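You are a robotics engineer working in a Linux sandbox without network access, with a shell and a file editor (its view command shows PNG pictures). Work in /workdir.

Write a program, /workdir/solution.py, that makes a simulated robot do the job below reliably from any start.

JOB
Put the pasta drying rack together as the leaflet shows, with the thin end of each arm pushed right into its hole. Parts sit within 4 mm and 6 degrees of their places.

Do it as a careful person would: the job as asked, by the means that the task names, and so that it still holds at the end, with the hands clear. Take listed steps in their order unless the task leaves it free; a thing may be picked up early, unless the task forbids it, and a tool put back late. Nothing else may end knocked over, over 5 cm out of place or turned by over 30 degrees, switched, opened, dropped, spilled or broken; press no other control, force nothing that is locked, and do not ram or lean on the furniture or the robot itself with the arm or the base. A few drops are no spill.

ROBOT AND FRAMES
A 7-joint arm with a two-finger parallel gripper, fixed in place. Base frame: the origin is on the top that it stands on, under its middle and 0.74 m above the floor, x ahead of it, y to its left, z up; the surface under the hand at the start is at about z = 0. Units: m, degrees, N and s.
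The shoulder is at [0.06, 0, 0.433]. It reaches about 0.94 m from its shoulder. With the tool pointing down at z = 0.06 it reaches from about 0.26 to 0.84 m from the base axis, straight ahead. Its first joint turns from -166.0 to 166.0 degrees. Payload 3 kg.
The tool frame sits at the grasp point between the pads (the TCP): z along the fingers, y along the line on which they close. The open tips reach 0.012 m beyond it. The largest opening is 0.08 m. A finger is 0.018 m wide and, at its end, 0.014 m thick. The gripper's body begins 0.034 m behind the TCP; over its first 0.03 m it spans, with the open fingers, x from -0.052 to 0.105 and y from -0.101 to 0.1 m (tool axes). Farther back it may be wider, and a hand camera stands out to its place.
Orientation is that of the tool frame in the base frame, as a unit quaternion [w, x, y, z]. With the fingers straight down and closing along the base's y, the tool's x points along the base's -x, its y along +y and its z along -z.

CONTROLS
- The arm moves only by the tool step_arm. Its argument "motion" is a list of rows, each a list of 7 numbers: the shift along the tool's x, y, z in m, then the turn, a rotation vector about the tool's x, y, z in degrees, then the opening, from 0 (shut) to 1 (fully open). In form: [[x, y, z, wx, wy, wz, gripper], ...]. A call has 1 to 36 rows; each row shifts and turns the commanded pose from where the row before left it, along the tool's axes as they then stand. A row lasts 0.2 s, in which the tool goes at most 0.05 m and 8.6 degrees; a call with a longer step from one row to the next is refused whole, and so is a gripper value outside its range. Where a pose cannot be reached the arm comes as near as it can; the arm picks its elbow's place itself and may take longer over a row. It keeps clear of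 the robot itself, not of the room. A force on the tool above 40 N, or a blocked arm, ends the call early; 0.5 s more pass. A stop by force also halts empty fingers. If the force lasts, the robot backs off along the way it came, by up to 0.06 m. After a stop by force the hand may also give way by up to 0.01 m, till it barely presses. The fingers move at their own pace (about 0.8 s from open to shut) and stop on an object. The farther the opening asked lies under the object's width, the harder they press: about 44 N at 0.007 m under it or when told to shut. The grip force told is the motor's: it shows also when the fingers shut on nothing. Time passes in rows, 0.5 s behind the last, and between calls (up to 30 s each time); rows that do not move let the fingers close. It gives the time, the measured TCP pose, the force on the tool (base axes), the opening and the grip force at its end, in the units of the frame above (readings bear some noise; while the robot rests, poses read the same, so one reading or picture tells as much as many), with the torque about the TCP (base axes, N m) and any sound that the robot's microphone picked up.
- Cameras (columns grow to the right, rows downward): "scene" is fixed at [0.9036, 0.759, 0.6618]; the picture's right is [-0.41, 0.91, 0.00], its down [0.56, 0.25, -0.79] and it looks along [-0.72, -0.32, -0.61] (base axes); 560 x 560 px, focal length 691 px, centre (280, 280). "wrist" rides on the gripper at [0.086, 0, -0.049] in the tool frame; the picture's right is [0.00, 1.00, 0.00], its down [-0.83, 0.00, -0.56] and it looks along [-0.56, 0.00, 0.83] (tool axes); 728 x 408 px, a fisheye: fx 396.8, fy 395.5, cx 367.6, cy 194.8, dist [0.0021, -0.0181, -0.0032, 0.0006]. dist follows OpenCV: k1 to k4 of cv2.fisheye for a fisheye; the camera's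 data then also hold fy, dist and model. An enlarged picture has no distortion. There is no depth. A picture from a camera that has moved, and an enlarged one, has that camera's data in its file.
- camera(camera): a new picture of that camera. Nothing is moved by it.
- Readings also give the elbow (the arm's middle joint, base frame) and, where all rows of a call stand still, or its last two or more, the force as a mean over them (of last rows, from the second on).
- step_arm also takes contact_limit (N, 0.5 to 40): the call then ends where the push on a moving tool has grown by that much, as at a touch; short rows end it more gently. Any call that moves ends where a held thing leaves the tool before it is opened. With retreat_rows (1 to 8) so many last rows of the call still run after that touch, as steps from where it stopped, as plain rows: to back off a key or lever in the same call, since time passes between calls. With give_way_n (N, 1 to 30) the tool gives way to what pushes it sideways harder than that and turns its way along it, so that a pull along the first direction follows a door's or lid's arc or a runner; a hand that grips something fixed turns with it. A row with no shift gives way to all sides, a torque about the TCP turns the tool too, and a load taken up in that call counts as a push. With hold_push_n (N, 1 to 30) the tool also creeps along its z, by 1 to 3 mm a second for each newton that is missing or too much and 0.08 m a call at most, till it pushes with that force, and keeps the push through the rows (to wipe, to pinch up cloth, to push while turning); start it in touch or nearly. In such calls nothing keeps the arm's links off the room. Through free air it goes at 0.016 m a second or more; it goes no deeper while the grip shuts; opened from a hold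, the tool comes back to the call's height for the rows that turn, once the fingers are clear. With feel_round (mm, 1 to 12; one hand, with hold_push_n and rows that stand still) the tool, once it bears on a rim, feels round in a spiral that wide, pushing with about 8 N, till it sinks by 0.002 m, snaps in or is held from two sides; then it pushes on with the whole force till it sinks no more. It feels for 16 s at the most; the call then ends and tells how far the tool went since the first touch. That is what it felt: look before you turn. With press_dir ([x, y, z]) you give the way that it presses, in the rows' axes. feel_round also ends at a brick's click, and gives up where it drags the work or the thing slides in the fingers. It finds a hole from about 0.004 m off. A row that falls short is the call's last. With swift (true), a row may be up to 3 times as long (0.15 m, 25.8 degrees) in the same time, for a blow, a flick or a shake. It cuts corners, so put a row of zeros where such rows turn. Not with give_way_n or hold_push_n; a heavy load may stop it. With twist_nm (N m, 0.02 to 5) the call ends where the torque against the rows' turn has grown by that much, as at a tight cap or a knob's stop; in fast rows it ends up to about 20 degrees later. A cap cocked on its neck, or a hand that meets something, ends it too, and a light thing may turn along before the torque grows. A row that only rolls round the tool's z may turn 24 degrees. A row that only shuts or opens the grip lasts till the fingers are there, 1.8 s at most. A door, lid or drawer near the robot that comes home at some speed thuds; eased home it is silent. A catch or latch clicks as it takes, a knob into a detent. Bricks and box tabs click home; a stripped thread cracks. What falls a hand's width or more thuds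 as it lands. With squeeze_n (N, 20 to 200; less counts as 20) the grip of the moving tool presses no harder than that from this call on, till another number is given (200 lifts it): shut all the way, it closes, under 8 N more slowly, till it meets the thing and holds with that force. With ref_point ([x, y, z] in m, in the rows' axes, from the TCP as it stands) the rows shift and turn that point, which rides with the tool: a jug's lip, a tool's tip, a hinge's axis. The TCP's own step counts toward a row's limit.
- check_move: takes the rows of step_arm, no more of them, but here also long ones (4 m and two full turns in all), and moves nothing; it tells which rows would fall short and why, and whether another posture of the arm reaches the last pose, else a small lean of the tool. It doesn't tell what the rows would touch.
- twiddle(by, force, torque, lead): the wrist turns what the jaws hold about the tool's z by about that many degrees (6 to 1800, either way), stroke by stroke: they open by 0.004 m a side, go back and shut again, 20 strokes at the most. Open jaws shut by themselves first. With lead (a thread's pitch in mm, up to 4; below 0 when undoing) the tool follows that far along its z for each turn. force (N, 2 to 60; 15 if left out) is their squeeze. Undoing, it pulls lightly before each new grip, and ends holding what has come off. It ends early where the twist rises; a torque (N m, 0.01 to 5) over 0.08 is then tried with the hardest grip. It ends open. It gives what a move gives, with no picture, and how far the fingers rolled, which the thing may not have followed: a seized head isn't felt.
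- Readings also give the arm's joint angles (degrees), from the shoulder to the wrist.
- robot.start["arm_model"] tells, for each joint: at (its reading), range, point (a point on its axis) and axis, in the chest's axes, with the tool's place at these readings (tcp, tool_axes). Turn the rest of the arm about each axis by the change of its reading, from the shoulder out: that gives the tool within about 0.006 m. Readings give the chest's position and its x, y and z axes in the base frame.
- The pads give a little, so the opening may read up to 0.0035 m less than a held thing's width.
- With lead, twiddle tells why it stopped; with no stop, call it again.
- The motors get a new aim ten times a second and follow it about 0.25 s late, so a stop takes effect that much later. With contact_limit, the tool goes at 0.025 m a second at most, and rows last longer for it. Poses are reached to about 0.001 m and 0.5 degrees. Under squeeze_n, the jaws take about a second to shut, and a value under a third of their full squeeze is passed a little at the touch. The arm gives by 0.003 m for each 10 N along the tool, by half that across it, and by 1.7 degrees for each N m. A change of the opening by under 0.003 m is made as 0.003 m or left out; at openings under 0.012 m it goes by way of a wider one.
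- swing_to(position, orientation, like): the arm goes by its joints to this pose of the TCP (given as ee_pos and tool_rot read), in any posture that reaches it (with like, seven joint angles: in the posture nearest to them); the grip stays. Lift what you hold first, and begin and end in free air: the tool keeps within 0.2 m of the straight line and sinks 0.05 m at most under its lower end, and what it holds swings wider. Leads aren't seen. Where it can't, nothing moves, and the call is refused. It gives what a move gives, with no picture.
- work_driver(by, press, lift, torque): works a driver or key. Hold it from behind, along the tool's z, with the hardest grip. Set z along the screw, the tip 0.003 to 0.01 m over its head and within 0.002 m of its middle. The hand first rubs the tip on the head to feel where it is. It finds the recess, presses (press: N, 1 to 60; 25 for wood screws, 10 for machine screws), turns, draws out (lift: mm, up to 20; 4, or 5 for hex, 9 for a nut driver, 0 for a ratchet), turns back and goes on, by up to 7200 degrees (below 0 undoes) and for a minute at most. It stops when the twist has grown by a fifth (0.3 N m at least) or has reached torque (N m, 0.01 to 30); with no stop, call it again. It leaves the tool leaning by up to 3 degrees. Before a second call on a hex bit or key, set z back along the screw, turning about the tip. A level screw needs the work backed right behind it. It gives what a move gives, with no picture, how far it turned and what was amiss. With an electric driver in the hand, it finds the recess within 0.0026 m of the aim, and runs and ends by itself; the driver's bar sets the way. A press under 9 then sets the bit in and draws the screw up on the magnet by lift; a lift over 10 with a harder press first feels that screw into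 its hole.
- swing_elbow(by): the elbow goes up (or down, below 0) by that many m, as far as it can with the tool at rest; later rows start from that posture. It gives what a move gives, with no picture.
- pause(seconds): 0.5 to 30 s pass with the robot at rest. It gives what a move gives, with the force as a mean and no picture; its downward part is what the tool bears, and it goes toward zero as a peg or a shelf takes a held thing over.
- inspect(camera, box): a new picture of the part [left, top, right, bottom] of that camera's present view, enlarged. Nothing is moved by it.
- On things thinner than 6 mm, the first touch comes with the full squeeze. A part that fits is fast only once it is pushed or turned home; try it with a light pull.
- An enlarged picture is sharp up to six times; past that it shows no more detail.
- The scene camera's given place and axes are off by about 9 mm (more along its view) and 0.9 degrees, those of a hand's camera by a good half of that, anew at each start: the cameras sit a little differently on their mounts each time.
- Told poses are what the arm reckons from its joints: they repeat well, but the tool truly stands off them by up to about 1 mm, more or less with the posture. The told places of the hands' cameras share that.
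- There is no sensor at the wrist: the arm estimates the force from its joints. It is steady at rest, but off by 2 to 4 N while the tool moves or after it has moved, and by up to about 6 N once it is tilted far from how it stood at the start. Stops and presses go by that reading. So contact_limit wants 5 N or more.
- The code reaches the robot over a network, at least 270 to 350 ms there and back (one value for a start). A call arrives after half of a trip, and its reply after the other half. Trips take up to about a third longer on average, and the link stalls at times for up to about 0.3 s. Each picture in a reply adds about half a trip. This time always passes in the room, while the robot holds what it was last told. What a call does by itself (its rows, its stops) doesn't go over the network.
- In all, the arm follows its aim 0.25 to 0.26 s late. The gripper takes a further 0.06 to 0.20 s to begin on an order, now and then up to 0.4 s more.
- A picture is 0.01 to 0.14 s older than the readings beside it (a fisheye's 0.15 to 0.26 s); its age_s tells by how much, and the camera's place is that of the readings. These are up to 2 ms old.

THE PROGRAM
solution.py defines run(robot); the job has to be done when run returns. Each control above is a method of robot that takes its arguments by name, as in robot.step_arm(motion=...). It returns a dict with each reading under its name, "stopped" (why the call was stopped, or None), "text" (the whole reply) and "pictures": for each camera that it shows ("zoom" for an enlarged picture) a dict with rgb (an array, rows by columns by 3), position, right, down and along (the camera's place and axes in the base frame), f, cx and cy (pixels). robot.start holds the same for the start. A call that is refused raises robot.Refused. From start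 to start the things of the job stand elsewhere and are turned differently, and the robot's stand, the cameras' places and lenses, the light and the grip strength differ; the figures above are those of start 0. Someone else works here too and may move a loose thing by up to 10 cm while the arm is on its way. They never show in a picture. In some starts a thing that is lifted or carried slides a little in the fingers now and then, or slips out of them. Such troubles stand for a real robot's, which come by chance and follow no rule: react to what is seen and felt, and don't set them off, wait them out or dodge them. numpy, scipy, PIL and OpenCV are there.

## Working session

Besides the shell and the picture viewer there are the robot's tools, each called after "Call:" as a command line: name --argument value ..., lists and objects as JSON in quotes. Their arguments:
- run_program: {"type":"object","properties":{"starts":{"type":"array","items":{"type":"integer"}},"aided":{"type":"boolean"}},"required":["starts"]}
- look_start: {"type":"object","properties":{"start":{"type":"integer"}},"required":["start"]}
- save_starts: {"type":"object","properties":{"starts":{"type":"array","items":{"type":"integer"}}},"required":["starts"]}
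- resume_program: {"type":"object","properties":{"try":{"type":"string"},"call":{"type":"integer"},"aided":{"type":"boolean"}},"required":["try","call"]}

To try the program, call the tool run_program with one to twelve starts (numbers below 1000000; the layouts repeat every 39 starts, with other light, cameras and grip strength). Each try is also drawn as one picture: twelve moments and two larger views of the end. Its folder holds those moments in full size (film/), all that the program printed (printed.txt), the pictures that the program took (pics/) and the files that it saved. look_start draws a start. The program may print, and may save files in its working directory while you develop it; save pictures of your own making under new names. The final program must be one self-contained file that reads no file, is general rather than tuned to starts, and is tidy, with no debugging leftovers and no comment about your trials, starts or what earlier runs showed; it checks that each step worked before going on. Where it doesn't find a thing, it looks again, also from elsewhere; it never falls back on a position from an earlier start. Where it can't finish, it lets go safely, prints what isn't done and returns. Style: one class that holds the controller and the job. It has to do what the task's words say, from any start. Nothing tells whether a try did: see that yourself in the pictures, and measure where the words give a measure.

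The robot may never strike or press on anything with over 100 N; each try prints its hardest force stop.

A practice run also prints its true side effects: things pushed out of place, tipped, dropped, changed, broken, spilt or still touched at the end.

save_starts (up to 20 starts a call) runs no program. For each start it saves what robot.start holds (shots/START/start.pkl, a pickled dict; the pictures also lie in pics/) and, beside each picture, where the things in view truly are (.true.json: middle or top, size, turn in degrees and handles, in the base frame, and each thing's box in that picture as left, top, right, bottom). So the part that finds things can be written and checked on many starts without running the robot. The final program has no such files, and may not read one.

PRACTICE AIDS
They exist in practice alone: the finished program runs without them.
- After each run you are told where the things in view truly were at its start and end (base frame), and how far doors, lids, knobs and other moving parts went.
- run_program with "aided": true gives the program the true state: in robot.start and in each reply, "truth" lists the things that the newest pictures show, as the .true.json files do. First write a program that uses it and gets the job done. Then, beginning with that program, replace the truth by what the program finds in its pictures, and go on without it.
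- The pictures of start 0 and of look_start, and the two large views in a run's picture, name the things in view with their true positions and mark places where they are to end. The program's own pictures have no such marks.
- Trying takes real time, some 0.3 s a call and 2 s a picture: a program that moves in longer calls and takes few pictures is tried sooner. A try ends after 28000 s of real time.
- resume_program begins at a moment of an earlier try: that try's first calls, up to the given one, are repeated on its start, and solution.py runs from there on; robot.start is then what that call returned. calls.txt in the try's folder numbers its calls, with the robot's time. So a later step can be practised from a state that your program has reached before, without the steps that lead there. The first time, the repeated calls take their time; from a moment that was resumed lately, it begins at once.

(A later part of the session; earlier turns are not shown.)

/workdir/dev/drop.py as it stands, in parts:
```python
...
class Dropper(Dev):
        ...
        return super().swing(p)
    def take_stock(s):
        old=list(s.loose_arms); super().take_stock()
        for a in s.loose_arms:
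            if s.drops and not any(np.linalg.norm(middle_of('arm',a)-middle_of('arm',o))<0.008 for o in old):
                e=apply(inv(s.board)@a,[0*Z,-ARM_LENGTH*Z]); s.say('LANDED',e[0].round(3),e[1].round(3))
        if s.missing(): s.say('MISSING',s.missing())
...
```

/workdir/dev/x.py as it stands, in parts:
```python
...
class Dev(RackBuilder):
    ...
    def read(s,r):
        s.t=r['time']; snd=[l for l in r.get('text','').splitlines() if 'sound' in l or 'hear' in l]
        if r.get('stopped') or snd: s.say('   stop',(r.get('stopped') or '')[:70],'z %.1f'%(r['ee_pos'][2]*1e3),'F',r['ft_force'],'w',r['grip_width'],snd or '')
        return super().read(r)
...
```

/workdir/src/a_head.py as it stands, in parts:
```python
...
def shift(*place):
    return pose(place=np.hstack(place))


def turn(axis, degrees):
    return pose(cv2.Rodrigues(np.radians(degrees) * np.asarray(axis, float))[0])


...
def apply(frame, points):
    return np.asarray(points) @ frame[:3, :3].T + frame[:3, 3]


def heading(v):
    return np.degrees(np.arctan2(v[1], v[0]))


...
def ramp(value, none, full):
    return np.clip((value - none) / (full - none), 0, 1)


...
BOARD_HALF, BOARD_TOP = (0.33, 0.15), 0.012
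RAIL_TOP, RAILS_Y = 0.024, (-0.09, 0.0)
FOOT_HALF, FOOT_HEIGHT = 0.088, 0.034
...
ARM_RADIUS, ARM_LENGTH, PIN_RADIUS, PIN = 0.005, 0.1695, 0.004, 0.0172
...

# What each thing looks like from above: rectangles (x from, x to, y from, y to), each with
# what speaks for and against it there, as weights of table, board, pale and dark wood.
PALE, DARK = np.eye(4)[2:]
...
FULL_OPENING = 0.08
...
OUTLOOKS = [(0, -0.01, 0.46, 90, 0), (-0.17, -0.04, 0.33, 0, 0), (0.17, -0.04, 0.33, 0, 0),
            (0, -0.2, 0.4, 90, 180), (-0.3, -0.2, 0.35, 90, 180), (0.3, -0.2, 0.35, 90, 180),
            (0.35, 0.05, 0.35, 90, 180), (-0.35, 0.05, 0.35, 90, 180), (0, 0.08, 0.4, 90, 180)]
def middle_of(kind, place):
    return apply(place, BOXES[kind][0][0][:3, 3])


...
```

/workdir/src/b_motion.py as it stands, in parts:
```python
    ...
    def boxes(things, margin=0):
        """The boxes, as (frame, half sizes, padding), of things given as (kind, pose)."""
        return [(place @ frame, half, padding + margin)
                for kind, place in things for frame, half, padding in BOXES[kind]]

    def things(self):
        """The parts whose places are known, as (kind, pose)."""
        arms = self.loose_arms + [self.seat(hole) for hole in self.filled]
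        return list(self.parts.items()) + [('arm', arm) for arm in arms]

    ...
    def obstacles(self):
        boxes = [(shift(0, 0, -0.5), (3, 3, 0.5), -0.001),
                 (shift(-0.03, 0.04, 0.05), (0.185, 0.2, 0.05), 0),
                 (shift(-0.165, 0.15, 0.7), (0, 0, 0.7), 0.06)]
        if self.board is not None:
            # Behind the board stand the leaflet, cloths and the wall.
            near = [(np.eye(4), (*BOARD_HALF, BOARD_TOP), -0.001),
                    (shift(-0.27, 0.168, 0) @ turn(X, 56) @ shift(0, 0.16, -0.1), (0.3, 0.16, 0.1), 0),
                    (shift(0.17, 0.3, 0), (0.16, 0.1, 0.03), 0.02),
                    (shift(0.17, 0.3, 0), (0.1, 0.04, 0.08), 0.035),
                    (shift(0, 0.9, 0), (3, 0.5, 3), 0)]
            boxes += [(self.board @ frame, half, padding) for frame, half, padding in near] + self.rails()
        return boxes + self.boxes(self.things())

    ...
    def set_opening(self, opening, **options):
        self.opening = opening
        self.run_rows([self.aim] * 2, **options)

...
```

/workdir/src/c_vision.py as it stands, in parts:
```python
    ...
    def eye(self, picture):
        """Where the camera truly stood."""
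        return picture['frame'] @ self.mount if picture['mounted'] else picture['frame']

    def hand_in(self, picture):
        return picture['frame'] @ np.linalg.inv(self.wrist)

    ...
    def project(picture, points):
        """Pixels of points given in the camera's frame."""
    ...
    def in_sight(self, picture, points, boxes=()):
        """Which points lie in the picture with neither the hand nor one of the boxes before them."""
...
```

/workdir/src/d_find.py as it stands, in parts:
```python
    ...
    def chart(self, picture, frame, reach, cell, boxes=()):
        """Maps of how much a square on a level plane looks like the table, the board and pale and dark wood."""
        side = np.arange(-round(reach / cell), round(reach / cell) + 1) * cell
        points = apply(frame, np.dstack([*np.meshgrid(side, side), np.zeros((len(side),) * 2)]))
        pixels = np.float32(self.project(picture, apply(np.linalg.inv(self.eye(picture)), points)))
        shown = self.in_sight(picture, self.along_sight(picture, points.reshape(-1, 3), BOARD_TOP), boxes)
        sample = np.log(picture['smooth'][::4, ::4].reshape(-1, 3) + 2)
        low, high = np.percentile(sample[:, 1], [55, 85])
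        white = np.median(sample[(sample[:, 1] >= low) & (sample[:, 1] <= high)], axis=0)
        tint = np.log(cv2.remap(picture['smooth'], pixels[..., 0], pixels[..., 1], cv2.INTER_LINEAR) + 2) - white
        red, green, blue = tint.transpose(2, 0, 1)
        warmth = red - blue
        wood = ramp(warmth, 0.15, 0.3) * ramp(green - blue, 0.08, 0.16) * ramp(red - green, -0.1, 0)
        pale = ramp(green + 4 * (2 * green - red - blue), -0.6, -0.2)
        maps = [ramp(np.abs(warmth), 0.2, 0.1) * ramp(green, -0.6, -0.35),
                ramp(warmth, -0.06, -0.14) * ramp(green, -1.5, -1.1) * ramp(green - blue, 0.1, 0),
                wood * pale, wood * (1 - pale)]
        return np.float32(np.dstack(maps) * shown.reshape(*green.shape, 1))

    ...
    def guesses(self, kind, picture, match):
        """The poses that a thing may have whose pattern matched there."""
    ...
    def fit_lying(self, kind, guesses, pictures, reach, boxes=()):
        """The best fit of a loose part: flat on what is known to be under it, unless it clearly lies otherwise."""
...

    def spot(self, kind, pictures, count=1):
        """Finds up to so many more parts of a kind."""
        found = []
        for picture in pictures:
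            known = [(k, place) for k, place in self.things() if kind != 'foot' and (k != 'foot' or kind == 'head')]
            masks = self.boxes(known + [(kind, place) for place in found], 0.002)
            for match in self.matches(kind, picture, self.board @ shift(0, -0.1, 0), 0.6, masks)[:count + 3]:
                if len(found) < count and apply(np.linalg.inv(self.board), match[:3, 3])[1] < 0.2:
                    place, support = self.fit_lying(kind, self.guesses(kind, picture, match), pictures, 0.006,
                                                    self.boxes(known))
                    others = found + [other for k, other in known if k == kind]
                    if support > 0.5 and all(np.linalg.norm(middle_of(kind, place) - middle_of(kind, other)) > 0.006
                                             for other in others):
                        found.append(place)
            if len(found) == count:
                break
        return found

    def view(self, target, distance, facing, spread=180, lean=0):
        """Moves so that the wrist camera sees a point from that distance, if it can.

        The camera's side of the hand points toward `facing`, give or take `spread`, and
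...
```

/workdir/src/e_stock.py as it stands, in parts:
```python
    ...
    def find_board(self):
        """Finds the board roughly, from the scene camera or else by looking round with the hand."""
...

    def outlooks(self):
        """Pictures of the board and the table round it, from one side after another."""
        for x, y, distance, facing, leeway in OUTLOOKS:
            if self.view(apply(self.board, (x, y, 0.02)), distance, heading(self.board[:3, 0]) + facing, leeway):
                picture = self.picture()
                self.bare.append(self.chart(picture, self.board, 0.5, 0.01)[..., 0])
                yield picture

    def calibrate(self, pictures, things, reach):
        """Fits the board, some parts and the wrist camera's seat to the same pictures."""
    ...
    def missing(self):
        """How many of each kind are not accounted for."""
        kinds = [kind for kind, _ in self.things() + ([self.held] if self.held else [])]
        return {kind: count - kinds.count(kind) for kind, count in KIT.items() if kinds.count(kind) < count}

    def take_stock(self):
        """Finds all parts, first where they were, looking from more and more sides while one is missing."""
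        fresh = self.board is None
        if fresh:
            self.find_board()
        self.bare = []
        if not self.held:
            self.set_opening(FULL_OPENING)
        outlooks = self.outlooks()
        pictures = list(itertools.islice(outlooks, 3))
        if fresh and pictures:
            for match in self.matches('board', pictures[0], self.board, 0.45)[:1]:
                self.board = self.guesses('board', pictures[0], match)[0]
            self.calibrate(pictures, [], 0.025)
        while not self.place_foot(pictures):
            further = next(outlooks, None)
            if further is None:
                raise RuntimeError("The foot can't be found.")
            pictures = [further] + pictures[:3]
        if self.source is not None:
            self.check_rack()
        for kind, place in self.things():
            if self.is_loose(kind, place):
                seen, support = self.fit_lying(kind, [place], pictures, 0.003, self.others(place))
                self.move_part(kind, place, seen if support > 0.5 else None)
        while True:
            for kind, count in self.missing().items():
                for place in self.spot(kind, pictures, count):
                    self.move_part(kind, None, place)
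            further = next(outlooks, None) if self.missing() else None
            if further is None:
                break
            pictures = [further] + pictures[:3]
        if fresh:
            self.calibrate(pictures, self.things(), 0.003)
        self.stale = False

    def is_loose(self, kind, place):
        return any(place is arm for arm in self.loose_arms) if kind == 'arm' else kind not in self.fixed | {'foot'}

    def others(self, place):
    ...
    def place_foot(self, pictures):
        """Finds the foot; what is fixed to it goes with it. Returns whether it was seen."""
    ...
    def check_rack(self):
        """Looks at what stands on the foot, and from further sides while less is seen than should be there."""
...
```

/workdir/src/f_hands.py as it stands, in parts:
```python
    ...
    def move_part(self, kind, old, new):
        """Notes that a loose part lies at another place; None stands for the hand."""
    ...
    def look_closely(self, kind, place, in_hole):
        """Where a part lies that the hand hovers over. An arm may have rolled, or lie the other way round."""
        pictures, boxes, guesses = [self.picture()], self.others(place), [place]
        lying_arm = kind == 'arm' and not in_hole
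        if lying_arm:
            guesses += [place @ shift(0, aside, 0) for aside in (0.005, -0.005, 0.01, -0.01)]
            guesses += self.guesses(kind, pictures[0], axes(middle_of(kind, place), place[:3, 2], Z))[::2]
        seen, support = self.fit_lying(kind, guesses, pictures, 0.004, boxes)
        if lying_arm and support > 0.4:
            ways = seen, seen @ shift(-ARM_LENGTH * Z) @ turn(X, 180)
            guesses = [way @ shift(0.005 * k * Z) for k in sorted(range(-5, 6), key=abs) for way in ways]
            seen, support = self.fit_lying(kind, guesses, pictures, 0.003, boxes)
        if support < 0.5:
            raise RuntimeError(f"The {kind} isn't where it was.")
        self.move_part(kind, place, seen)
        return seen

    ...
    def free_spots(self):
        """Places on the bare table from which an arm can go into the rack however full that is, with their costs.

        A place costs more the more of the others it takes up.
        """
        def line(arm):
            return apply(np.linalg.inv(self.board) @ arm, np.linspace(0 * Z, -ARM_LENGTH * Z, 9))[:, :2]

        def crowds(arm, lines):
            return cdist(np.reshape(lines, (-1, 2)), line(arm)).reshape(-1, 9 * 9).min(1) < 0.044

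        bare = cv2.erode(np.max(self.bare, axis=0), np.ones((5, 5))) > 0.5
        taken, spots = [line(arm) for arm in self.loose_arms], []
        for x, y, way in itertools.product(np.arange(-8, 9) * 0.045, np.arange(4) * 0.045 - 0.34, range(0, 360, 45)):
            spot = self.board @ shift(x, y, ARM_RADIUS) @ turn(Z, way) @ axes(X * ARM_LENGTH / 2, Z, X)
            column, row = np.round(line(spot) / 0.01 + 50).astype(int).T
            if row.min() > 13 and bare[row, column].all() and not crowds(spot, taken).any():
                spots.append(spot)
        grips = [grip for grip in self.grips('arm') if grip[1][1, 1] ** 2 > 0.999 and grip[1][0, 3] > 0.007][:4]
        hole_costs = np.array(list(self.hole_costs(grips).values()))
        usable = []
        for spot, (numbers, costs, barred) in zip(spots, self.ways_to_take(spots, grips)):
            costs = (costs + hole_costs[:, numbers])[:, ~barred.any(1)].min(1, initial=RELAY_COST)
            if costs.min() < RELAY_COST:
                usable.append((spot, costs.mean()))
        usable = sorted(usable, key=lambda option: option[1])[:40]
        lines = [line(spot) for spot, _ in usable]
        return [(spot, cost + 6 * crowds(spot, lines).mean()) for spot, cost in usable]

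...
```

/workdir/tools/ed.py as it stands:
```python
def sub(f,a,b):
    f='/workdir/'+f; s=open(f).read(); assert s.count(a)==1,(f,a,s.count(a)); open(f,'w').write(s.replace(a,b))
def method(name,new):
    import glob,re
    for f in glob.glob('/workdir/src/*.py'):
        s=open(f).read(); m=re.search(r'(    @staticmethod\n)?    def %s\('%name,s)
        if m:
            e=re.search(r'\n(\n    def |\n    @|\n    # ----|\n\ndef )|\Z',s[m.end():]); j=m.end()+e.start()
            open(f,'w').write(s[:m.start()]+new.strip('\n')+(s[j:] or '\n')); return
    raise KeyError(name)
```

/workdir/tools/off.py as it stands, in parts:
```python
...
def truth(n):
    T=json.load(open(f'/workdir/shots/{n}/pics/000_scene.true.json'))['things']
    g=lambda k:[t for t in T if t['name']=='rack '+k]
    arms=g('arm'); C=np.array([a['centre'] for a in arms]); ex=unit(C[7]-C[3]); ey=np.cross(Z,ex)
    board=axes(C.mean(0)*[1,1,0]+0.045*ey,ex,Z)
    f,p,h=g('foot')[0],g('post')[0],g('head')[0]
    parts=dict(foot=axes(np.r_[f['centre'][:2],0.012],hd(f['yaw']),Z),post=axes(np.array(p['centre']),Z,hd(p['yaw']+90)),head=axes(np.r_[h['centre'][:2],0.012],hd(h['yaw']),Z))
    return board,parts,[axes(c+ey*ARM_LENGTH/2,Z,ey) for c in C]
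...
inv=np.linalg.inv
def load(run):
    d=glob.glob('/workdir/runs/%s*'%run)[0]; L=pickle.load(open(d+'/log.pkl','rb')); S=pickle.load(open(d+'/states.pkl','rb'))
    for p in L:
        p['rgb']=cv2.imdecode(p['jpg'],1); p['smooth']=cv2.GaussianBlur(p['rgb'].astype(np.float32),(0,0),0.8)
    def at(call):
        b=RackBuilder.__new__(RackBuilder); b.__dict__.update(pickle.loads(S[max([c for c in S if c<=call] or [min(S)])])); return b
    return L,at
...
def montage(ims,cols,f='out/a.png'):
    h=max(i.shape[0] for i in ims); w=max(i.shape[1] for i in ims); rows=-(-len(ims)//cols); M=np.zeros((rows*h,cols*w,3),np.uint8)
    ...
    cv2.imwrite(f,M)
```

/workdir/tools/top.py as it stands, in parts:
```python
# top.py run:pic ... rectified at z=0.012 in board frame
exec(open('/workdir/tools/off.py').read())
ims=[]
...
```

View /workdir/out/a.png

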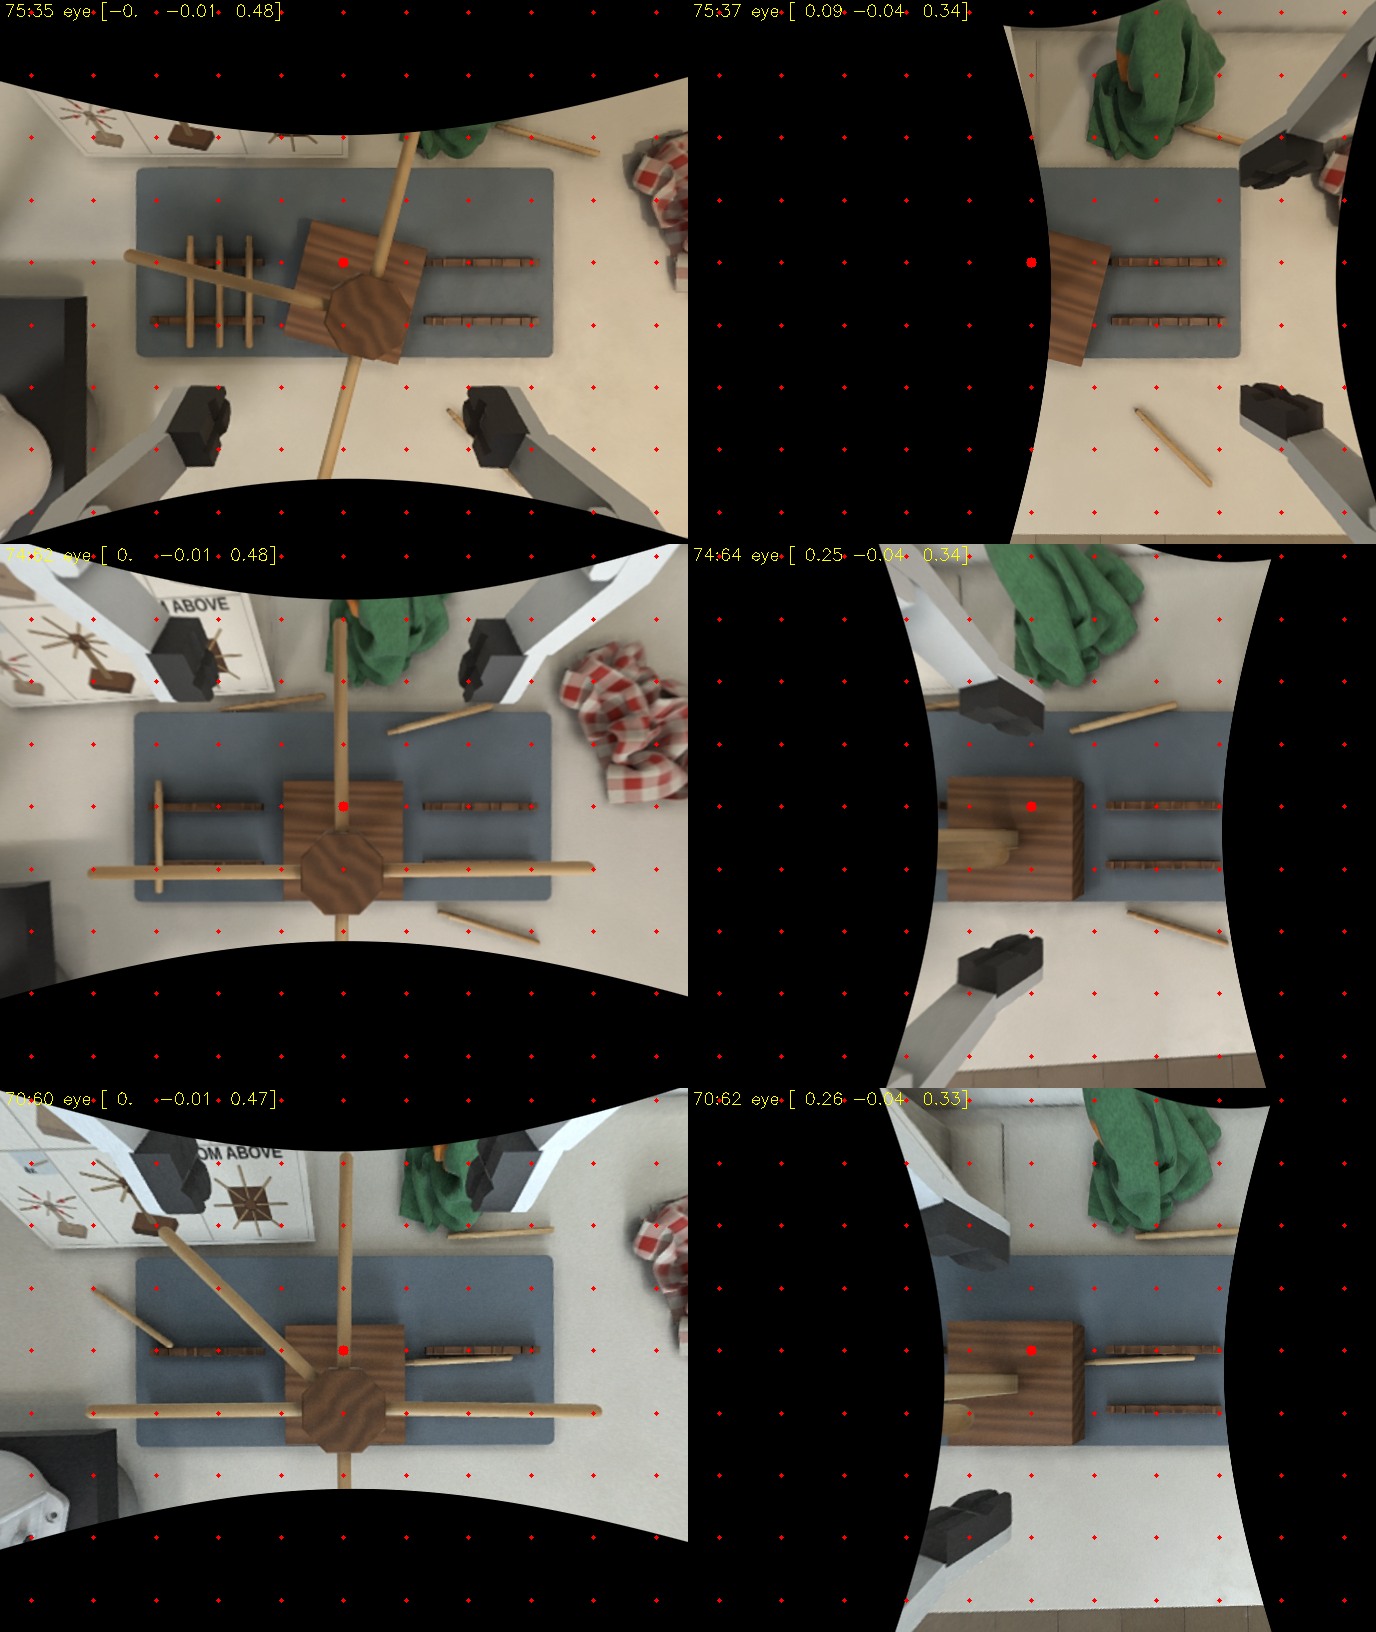

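```bash
cd /workdir; cat > tools/hull.py <<'E'
exec(open('/workdir/tools/off.py').read())
ims=[]
for run in sys.argv[1:]:
    L,at=load(run); b=at(10**6); c=0.005
    xs=np.arange(-0.15,0.45,c); ys=np.arange(0.45,0.1,-c); zs=np.arange(0.002,0.2,c)
    G=np.stack(np.meshgrid(xs,ys,zs),-1); P=apply(b.board,G.reshape(-1,3)); free=np.zeros(len(P),int); seen=free.copy(); eyes=[]
    for p in L:
        e=b.eye(p)[:3,3]
        if p['rgb'].shape[0] not in(408,560) or any(np.linalg.norm(e-q)<0.02 for q in eyes): continue
        eyes.append(e); l=np.log(p['smooth']+2); s=l[::4,::4].reshape(-1,3); lo,hi=np.percentile(s[:,1],[55,85]); t=l-np.median(s[(s[:,1]>=lo)&(s[:,1]<=hi)],0)
        r,g,bl=t.transpose(2,0,1); green=((g-r>0.1)&(g-bl>0.05)).astype(np.uint8); green=cv2.morphologyEx(green,cv2.MORPH_CLOSE,np.ones((7,7)))
        table=(np.abs(r-bl)<0.15)&(g>-0.5)&(green==0)
        px=b.project(p,apply(inv(b.eye(p)),P)).round().astype(int); ok=(apply(inv(b.eye(p)),P)[:,2]>0.05)&(px>=0).all(1)&(px[:,0]<l.shape[1])&(px[:,1]<l.shape[0])
        if p['mounted']:
            hand=b.hand_in(p); bx=[(hand@shift(0,0,-0.03),(0.02,0.09,0.045),0)]
            ok[ok]=b.in_sight(p,P[ok],bx)
        free[ok]+=table[px[ok,1],px[ok,0]]; seen[ok]+=green[px[ok,1],px[ok,0]]
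    occ=((free<1)&(seen>=3)).reshape(G.shape[:3]); H=(occ*zs).max(2)
    im=cv2.applyColorMap(np.uint8(H/0.2*255),cv2.COLORMAP_JET); im=cv2.resize(im,None,fx=5,fy=5,interpolation=cv2.INTER_NEAREST)
    for x in np.arange(-.1,.41,.05):
        for y in np.arange(.15,.41,.05): cv2.putText(im,'%.0f'%(H[int((.45-y)/c),int((x+.15)/c)]*1e3),(int((x+.15)*1e3)-8,int((.45-y)*1e3)+4),0,0.4,(255,255,255),1)
    cv2.putText(im,run+' %d'%len(eyes),(4,16),0,0.55,(0,255,255),1); ims.append(im)
montage(ims,2)
E
python tools/hull.py 033_start74 033_start70 033_start72 033_start75
```

```text
(no output)
```

View /workdir/out/a.png

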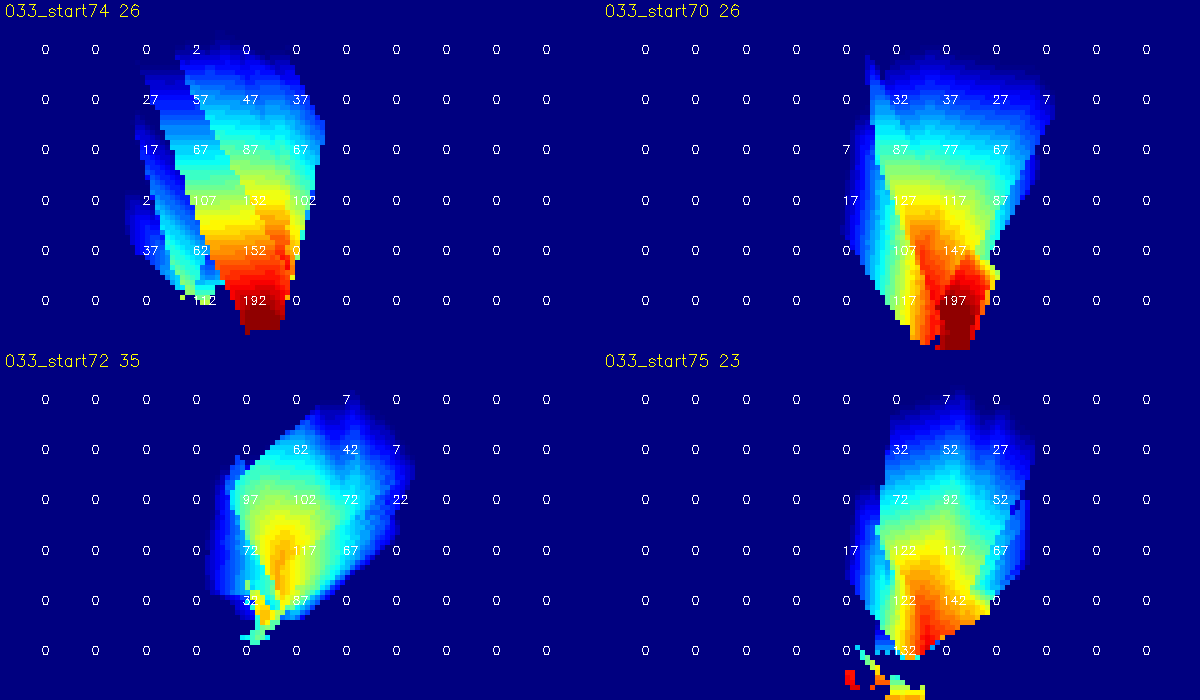

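```bash
cd /workdir; cp -r src /tmp/src_before_recovery; mkdir -p bak; cp -r src bak/src_033; python - <<'E'
exec(open('tools/ed.py').read())
sub('src/c_vision.py','''        """Maps of how much a square on a level plane looks like the table, the board and pale and dark wood."""''','''        """Maps of how much a square on a level plane looks like the table, the board, pale and dark wood and cloth."""''') if False else None
sub('src/d_find.py','''looks like the table, the board and pale and dark wood."""''','''looks like table, board, pale and dark wood and cloth."""''')
sub('src/d_find.py','''                wood * pale, wood * (1 - pale)]''','''                wood * pale, wood * (1 - pale), ramp(green - red, 0.1, 0.2) * ramp(green - blue, 0.05, 0.15)]''')
sub('src/e_stock.py','''self.bare.append(self.chart(picture, self.board, 0.5, 0.01)[..., 0])
                yield picture
''','''self.survey = np.maximum(self.survey, self.chart(picture, self.board, 0.5, 0.01))
                yield picture

    def measure_cloth(self):
        """Puts boxes round the cloth behind the board, as round a heap that rises steeply from its edge."""
        cloth = np.uint8(self.survey[..., 4] > np.maximum(self.survey[..., 0], 0.5))
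        cloth = cv2.morphologyEx(cloth, cv2.MORPH_CLOSE, np.ones((5, 5)))
        cloth = cv2.morphologyEx(cloth, cv2.MORPH_OPEN, np.ones((3, 3)))
        depth = cv2.distanceTransform(cloth, cv2.DIST_L2, 3) * 0.01
        if depth.max() > 0.05:
            self.cloth = []
            for inset, height in ((0, 0.03), (0.02, 0.07), (0.04, 0.11)):
                middle, size, angle = cv2.minAreaRect(np.float32(np.argwhere(depth > inset)[:, ::-1] * 0.01 - 0.5))
                half = np.maximum(np.array(size) / 2 - 0.015, 0)
                self.cloth.append((shift(middle, 0) @ turn(Z, angle), (*half, height - 0.015), 0.02))
''')
sub('src/e_stock.py','''        self.bare = []
''','''        self.survey = 0
''')
sub('src/e_stock.py','''        if fresh:
            self.calibrate(pictures, self.things(), 0.003)
''','''        if fresh:
            self.calibrate(pictures, self.things(), 0.003)
        self.measure_cloth()
''')
sub('src/f_hands.py','np.max(self.bare, axis=0)','self.survey[..., 0]')
sub('src/a_head.py','''        self.bare = []
''','''        self.survey = None
        self.cloth = CLOTH_BOXES
''')
sub('src/b_motion.py','''            # Behind the board stand the leaflet, cloths and the wall.
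            near = [(np.eye(4), (*BOARD_HALF, BOARD_TOP), -0.001),
                    (shift(-0.27, 0.168, 0) @ turn(X, 56) @ shift(0, 0.16, -0.1), (0.3, 0.16, 0.1), 0),
                    (shift(0.17, 0.3, 0), (0.16, 0.1, 0.03), 0.02),
                    (shift(0.17, 0.3, 0), (0.1, 0.04, 0.08), 0.035),
                    (shift(0, 0.9, 0), (3, 0.5, 3), 0)]
''','''            near = [(np.eye(4), (*BOARD_HALF, BOARD_TOP), -0.001), LEAFLET_BOX, WALL_BOX, *self.cloth]
''') if 'Behind the board' in open('src/b_motion.py').read() else sub('src/a_head.py','''            # Behind the board stand the leaflet, cloths and the wall.
            near = [(np.eye(4), (*BOARD_HALF, BOARD_TOP), -0.001),
                    (shift(-0.27, 0.168, 0) @ turn(X, 56) @ shift(0, 0.16, -0.1), (0.3, 0.16, 0.1), 0),
                    (shift(0.17, 0.3, 0), (0.16, 0.1, 0.03), 0.02),
                    (shift(0.17, 0.3, 0), (0.1, 0.04, 0.08), 0.035),
                    (shift(0, 0.9, 0), (3, 0.5, 3), 0)]
''','''            near = [(np.eye(4), (*BOARD_HALF, BOARD_TOP), -0.001), LEAFLET_BOX, WALL_BOX, *self.cloth]
''')
sub('src/a_head.py','''
# What each thing looks like from above''','''# What stands behind the board, in its frame. The cloth's boxes hold till it has been seen.
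LEAFLET_BOX = shift(-0.27, 0.168, 0) @ turn(X, 56) @ shift(0, 0.16, -0.1), (0.3, 0.16, 0.1), 0
WALL_BOX = shift(0, 0.9, 0), (3, 0.5, 3), 0
CLOTH_BOXES = [(shift(0.15, 0.3, 0), (0.16, 0.1, 0.03), 0.02), (shift(0.15, 0.3, 0), (0.11, 0.04, 0.08), 0.035)]

# What each thing looks like from above''')
E
grep -n "bare" src/*.py tools/dry.py dev/x.py
cat > tools/cl.py <<'E'
exec(open('/workdir/tools/off.py').read())
ims=[]
for run in sorted(sum([glob.glob('runs/%s*'%a) for a in sys.argv[1:]],[])):
    L,at=load(run[5:]); b=at(12); b.survey=0; b.cloth=[]
    for p in L[1:4]: b.survey=np.maximum(b.survey,b.chart(p,b.board,0.5,0.01))
    b.measure_cloth(); im=np.uint8(255*np.dstack([b.survey[...,1],b.survey[...,4]*.6+b.survey[...,0]*.4,b.survey[...,0]*.4+b.survey[...,2]*.6]))
    im=cv2.resize(im,None,fx=3,fy=3,interpolation=cv2.INTER_NEAREST)
    for f,h,pad in b.cloth:
        c=apply(f,np.array([[1,1,0],[1,-1,0],[-1,-1,0],[-1,1,0]])*(np.array(h)+pad))[:,:2]; cv2.polylines(im,[np.int32((c+.505)*300)],True,(0,255,255))
    im=im[::-1][:170,60:].copy(); cv2.putText(im,run[-2:],(4,16),0,0.55,(0,255,255),1); ims.append(im)
montage(ims,6)
E
python tools/cl.py 029 031 033 023
```

```text
src/f_hands.py:138:        """Places on the bare table from which an arm can go into the rack however full that is, with their costs.
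src/f_hands.py:148:        bare = cv2.erode(self.survey[..., 0], np.ones((5, 5))) > 0.5
src/f_hands.py:153:            if row.min() > 13 and bare[row, column].all() and not crowds(spot, taken).any():
src/f_hands.py:167:        """Lays the held part down: an arm on the bare table, anything else where it came from."""
tools/dry.py:47:    b.bare=[np.float32((y>-0.39)&(y<0.15)&((np.abs(x)>0.33)|(y<-0.15))&(np.abs(x)<0.42)&(np.linalg.norm(P,axis=2)>0.16))]Traceback (most recent call last):
  File "/workdir/tools/cl.py", line 5, in <module>
    for p in L[1:4]: b.survey=np.maximum(b.survey,b.chart(p,b.board,0.5,0.01))
                                                  ~~~~~~~^^^^^^^^^^^^^^^^^^^^
  File "sol", line 707, in chart
  File "sol", line 53, in apply
TypeError: 'NoneType' object is not subscriptable
```

View /workdir/out/a.png

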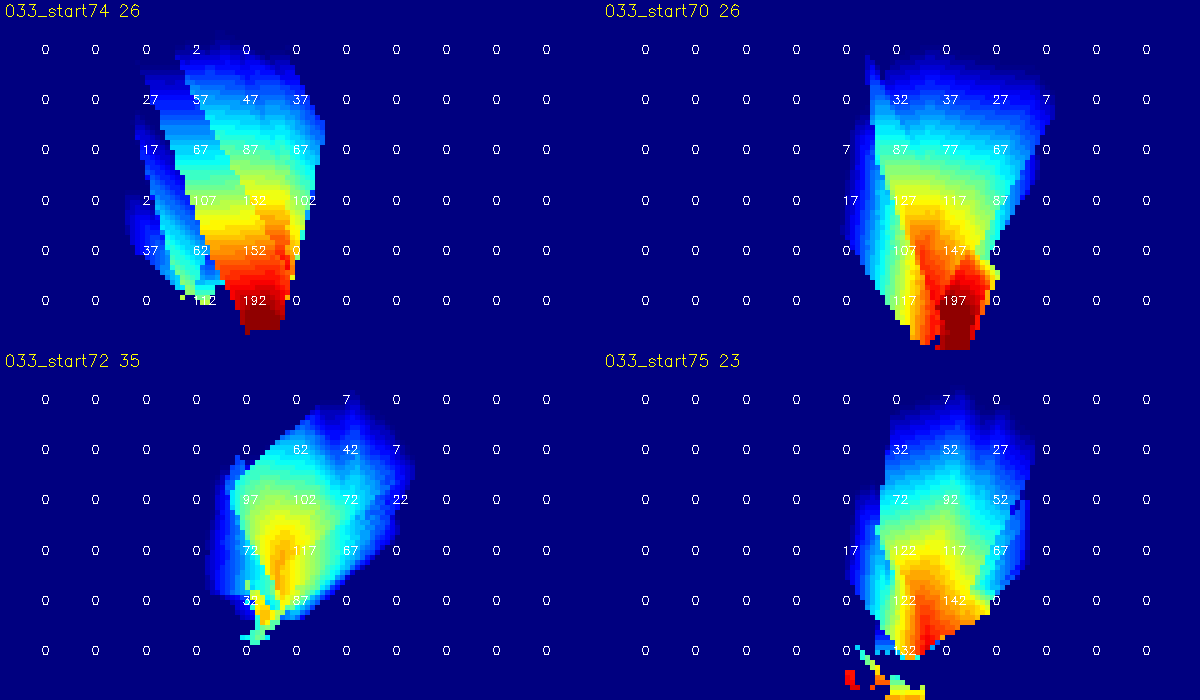

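```bash
cd /workdir; sed -i 's/b=at(12); b.survey/b=at(25); b.survey/' tools/cl.py; python tools/cl.py 029 031 033 023 && echo ok
```

```text
ok
```

View /workdir/out/a.png

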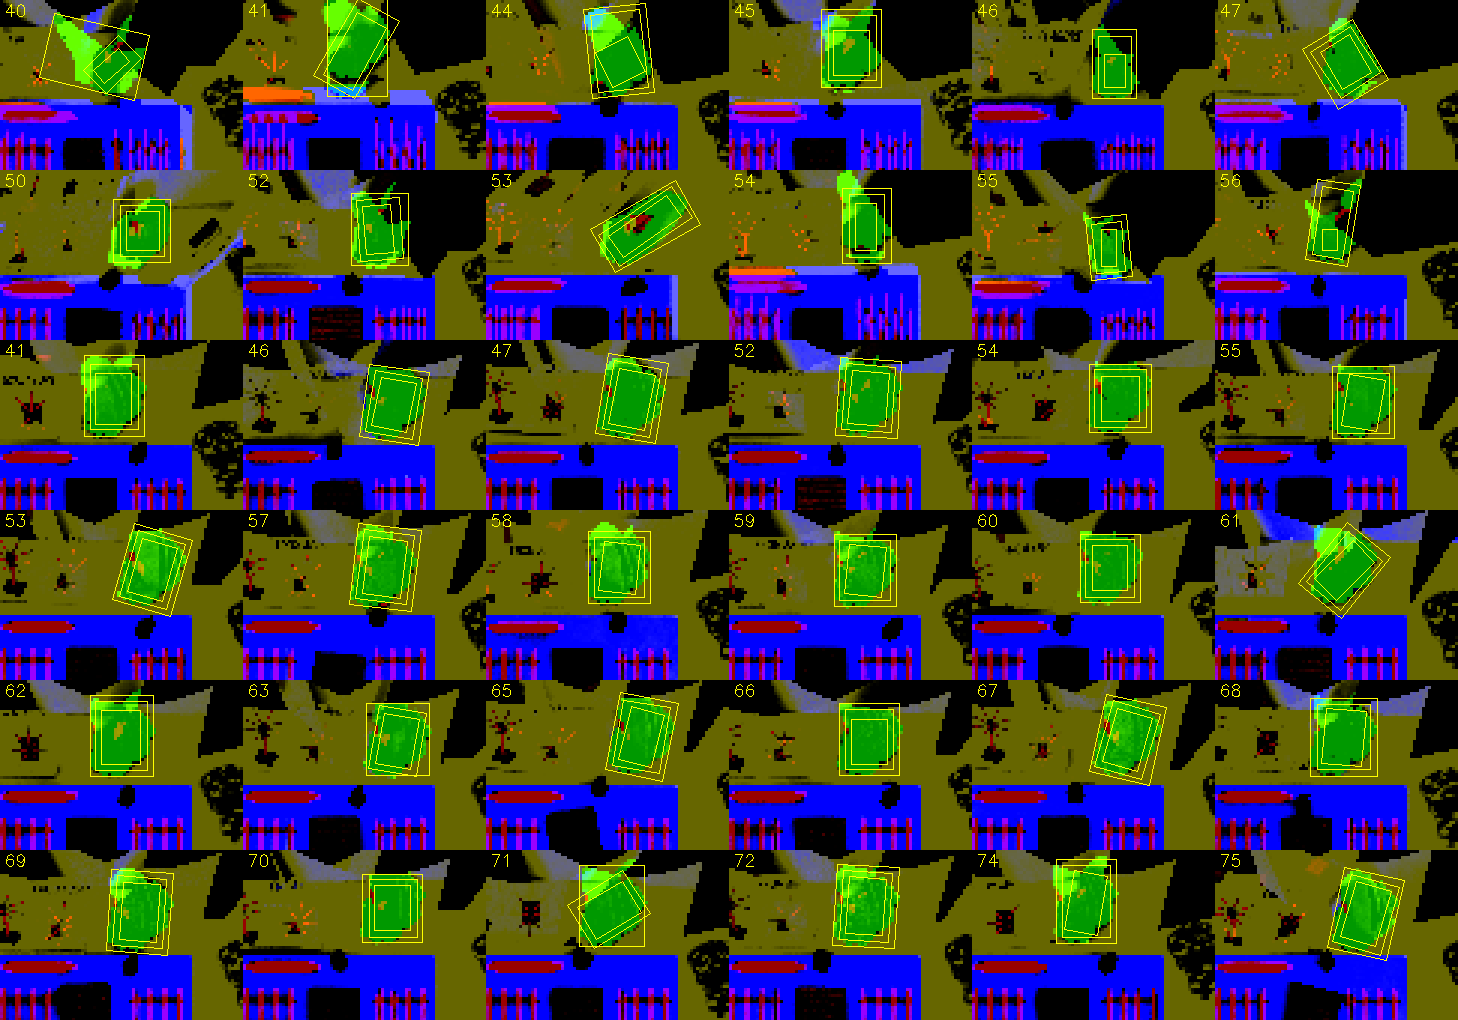

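```bash
cd /workdir; python - <<'E'
exec(open('tools/ed.py').read())
method('outlooks','''
    def outlooks(self):
        """Pictures of the board and the table round it, from one side after another."""
        for x, y, distance, facing, leeway in OUTLOOKS:
            if self.view(apply(self.board, (x, y, 0.02)), distance, heading(self.board[:3, 0]) + facing, leeway):
                yield self.picture()
''')
method('measure_cloth','''
    def map_table(self, pictures):
        """Notes where the table is bare, and puts boxes round the cloth as round a steep heap."""
        maps = np.max([self.chart(picture, self.board, 0.5, 0.01) for picture in pictures], axis=0)
        self.bare = maps[..., 0]
        cloth = np.uint8(maps[..., 4] > np.maximum(self.bare, 0.5))
        depth = 0.01 * cv2.distanceTransform(cv2.morphologyEx(cloth, cv2.MORPH_CLOSE, np.ones((5, 5))), cv2.DIST_L2, 3)
        if depth.max() > 0.07:
            self.cloth = []
            for inset, height in ((0.015, 0.015), (0.04, 0.05), (0.065, 0.09)):
                middle, size, angle = cv2.minAreaRect(np.float32(np.argwhere(depth > inset)[:, ::-1] * 0.01 - 0.5))
                self.cloth.append((shift(middle, 0) @ turn(Z, angle), (size[0] / 2, size[1] / 2, height), 0.015))
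''')
method('take_stock','''
    def take_stock(self):
        """Finds all parts, first where they were, looking from more and more sides while one is missing."""
        fresh = self.board is None
        if fresh:
            self.find_board()
        if not self.held:
            self.set_opening(FULL_OPENING)
        outlooks = self.outlooks()
        pictures = list(itertools.islice(outlooks, 3))
        if fresh and pictures:
            for match in self.matches('board', pictures[0], self.board, 0.45)[:1]:
                self.board = self.guesses('board', pictures[0], match)[0]
            self.calibrate(pictures, [], 0.025)
        while not self.place_foot(pictures[:4]):
            further = next(outlooks, None)
            if further is None:
                raise RuntimeError("The foot can't be found.")
            pictures.insert(0, further)
        if self.source is not None:
            self.check_rack()
        for kind, place in self.things():
            if self.is_loose(kind, place):
                seen, support = self.fit_lying(kind, [place], pictures[:4], 0.003, self.others(place))
                self.move_part(kind, place, seen if support > 0.5 and not self.is_phantom(kind, seen) else None)
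        while True:
            for kind, count in self.missing().items():
                for place in self.spot(kind, pictures[:4], count):
                    self.move_part(kind, None, place)
            further = next(outlooks, None) if self.missing() else None
            if further is None:
                break
            pictures.insert(0, further)
        if fresh:
            self.calibrate(pictures[:4], self.things(), 0.003)
        self.map_table(pictures)
        self.stale = False

    def is_phantom(self, kind, place):
        """Whether close looks have twice failed to show a part that seemed to lie there."""
        return sum(np.linalg.norm(middle_of(kind, place) - miss) < 0.015 for miss in self.not_seen) > 1
''')
sub('src/f_hands.py','self.survey[..., 0]','self.bare')
sub('src/a_head.py','''        self.survey = None
''','''        self.bare = None
        self.not_seen = []
        self.failed_grips = []
''')
method('spot','''
    def spot(self, kind, pictures, count=1):
        """Finds up to so many more parts of a kind."""
        found = []
        for picture in pictures:
            known = [(k, place) for k, place in self.things() if kind != 'foot' and (k != 'foot' or kind == 'head')]
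            masks = self.boxes(known + [(kind, place) for place in found], 0.002)
            masks.append((self.board @ LEAFLET_BOX[0], LEAFLET_BOX[1], -0.01))
            matches = [match for match in self.matches(kind, picture, self.board @ shift(0, -0.1, 0), 0.6, masks)
                       if TABLE_Y[0] < apply(np.linalg.inv(self.board), match[:3, 3])[1] < TABLE_Y[1]]
            for match in matches[:count + 3]:
                place, support = self.fit_lying(kind, self.guesses(kind, picture, match), pictures, 0.006,
                                                self.boxes(known))
                others = [middle_of(k, other) for k, other in known + [(kind, place) for place in found] if k == kind]
                if (support > 0.5 and not self.is_phantom(kind, place)
                        and all(np.linalg.norm(middle_of(kind, place) - other) > 0.006 for other in others)):
                    found.append(place)
                if len(found) == count:
                    return found
        return found
''')
sub('src/a_head.py','''RAIL_TOP, RAILS_Y''','''TABLE_Y = -0.45, 0.26  # where across the board a part may come to lie
RAIL_TOP, RAILS_Y''')
sub('src/f_hands.py','''        if support < 0.5:
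            raise RuntimeError(f"The {kind} isn't where it was.")''','''        if support < 0.5:
            self.not_seen.append(middle_of(kind, place))
            raise RuntimeError(f"The {kind} isn't where it was.")''')
E
cat >> tools/off.py <<'E'
_load=load
def load(run):
    L,at0=_load(run)
    def at(call):
        b=at0(call)
        for k,v in dict(not_seen=[],failed_grips=[],cloth=CLOTH_BOXES).items(): b.__dict__.setdefault(k,v)
        if isinstance(b.bare,list) and b.bare: b.bare=np.max(b.bare,axis=0)
        return b
    return L,at
def ends(b,a): return apply(inv(b.board)@a,[0*Z,-ARM_LENGTH*Z]).round(3).tolist()
E
cat > tools/sp.py <<'E'
# sp.py run call pics : spot missing arms
exec(open('/workdir/tools/off.py').read())
L,at=load(sys.argv[1]); b=at(int(sys.argv[2])); P=[L[int(i)-1] for i in sys.argv[3].split(',')]
print(b.missing(),[ends(b,a) for a in b.loose_arms]); t=time.time()
for kind,c in b.missing().items():
    for a in b.spot(kind,P,c): print(kind,ends(b,a),b.fit_lying(kind,[a],P,0.003)[1])
print(time.time()-t)
E
python tools/sp.py 033_start71 121 27,28,29; grep -n "SETBACK\|take_stock$" runs/033_start69/trace.txt | head -6;  python tools/sp.py 033_start69 62 13,14,15; python - <<'E'
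import pickle
T=pickle.load(open('/workdir/runs/033_start69/truth.pkl','rb'))
for n,k,t in T:
    if 60<n<76: print(n,k,[(x[1]) for x in t if x[0]=='rack arm' and x[1][2]<0.025])
E
```

```text
{'arm': 1} [[[-0.28, 0.039, 0.029], [-0.279, -0.13, 0.029]], [[0.19, 0.041, 0.029], [0.191, -0.129, 0.029]], [[-0.189, 0.039, 0.029], [-0.189, -0.13, 0.029]], [[-0.234, 0.039, 0.029], [-0.234, -0.13, 0.029]], [[0.22, -0.295, 0.005], [0.05, -0.295, 0.005]]]
18.035682201385498
1:[0 0s p0] take_stock
35:[62 160s p12] SETBACK The arm slipped out of the fingers.
36:[62 160s p12] take_stock
84:[113 294s p26] SETBACK The arm slipped out of the fingers.
85:[113 294s p26] take_stock
108:[137 370s p31] SETBACK The arm slipped out of the fingers.
{'arm': 1} [[[0.235, 0.039, 0.029], [0.234, -0.131, 0.029]], [[0.19, 0.039, 0.029], [0.189, -0.131, 0.029]], [[-0.278, 0.042, 0.029], [-0.279, -0.128, 0.029]], [[-0.188, 0.041, 0.029], [-0.189, -0.129, 0.029]], [[-0.233, 0.041, 0.029], [-0.234, -0.128, 0.029]], [[-0.143, 0.04, 0.029], [-0.144, -0.129, 0.029]], [[0.145, 0.039, 0.029], [0.144, -0.13, 0.029]]]
arm [[0.052, -0.295, 0.005], [0.164, -0.422, 0.005]] 0.8152142389423092
15.998552322387695
61 step_arm [[0.653, -0.042, 0.005]]
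62 step_arm [[0.653, -0.042, 0.005]]
63 step_arm [[0.653, -0.042, 0.005]]
64 swing_to [[0.653, -0.042, 0.005]]
65 camera [[0.653, -0.042, 0.005]]
66 swing_to [[0.653, -0.042, 0.005]]
67 swing_to [[0.653, -0.042, 0.005]]
68 camera [[0.653, -0.042, 0.005]]
69 swing_to [[0.653, -0.042, 0.005]]
70 swing_to [[0.653, -0.042, 0.005]]
71 camera [[0.653, -0.042, 0.005]]
72 swing_to [[0.653, -0.042, 0.005]]
73 swing_to [[0.653, -0.042, 0.005]]
74 inspect [[0.653, -0.042, 0.005]]
75 step_arm [[0.653, -0.042, 0.005]]
```

```bash
cd /workdir; cat > /tmp/t.py <<'E'
exec(open('/workdir/tools/off.py').read())
L,at=load('033_start71'); b=at(121); P=[L[i-1] for i in (27,28,29)]; ims=[]
for p in P:
    known=[(k,pl) for k,pl in b.things() if k!='foot']; masks=b.boxes(known,0.002)
    ms=b.matches('arm',p,b.board@shift(0,-0.1,0),0.6,masks)
    print([(apply(inv(b.board),m[:3,3])[:2].round(3).tolist(),round(heading((inv(b.board)@m)[:3,0]))) for m in ms])
    c=b.chart(p,b.board@shift(0,-0.1,0.025),0.25,0.002,masks); ims.append(cv2.resize(np.uint8(255*c[::-1,:,[1,3,2]]),None,fx=2,fy=2))
ims+=[cv2.resize(p['rgb'][...,::-1],None,fx=0.69,fy=0.69) for p in P]
montage(ims,3)
E
python /tmp/t.py
```

```text
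[([0.132, -0.284], 0)]
[([0.198, -0.658], 176), ([0.248, -0.696], 178), ([0.23, -0.694], 176), ([0.214, -0.694], 178), ([0.216, -0.684], 170), ([0.184, -0.674], 158), ([0.26, -0.622], 110), ([0.232, -0.568], 120), ([0.22, -0.672], 160)]
[([0.136, -0.274], 0), ([0.138, -0.274], 0), ([0.14, -0.274], 0), ([0.042, -0.168], 110), ([0.034, -0.146], 110), ([0.036, -0.152], 110), ([0.044, -0.174], 110), ([0.04, -0.162], 110), ([0.046, -0.18], 110), ([0.016, -0.698], 0), ([-0.088, -0.624], 70), ([-0.06, -0.618], 92), ([-0.034, -0.488], 66), ([-0.054, -0.632], 58), ([0.228, -0.638], 44), ([-0.038, -0.622], 108), ([-0.012, -0.634], 54), ([-0.022, -0.632], 60), ([-0.072, -0.632], 54), ([0.258, -0.638], 44), ([0.0, -0.634], 54), ([-0.074, -0.62], 82), ([-0.008, -0.626], 46), ([0.368, -0.626], 146)]
```

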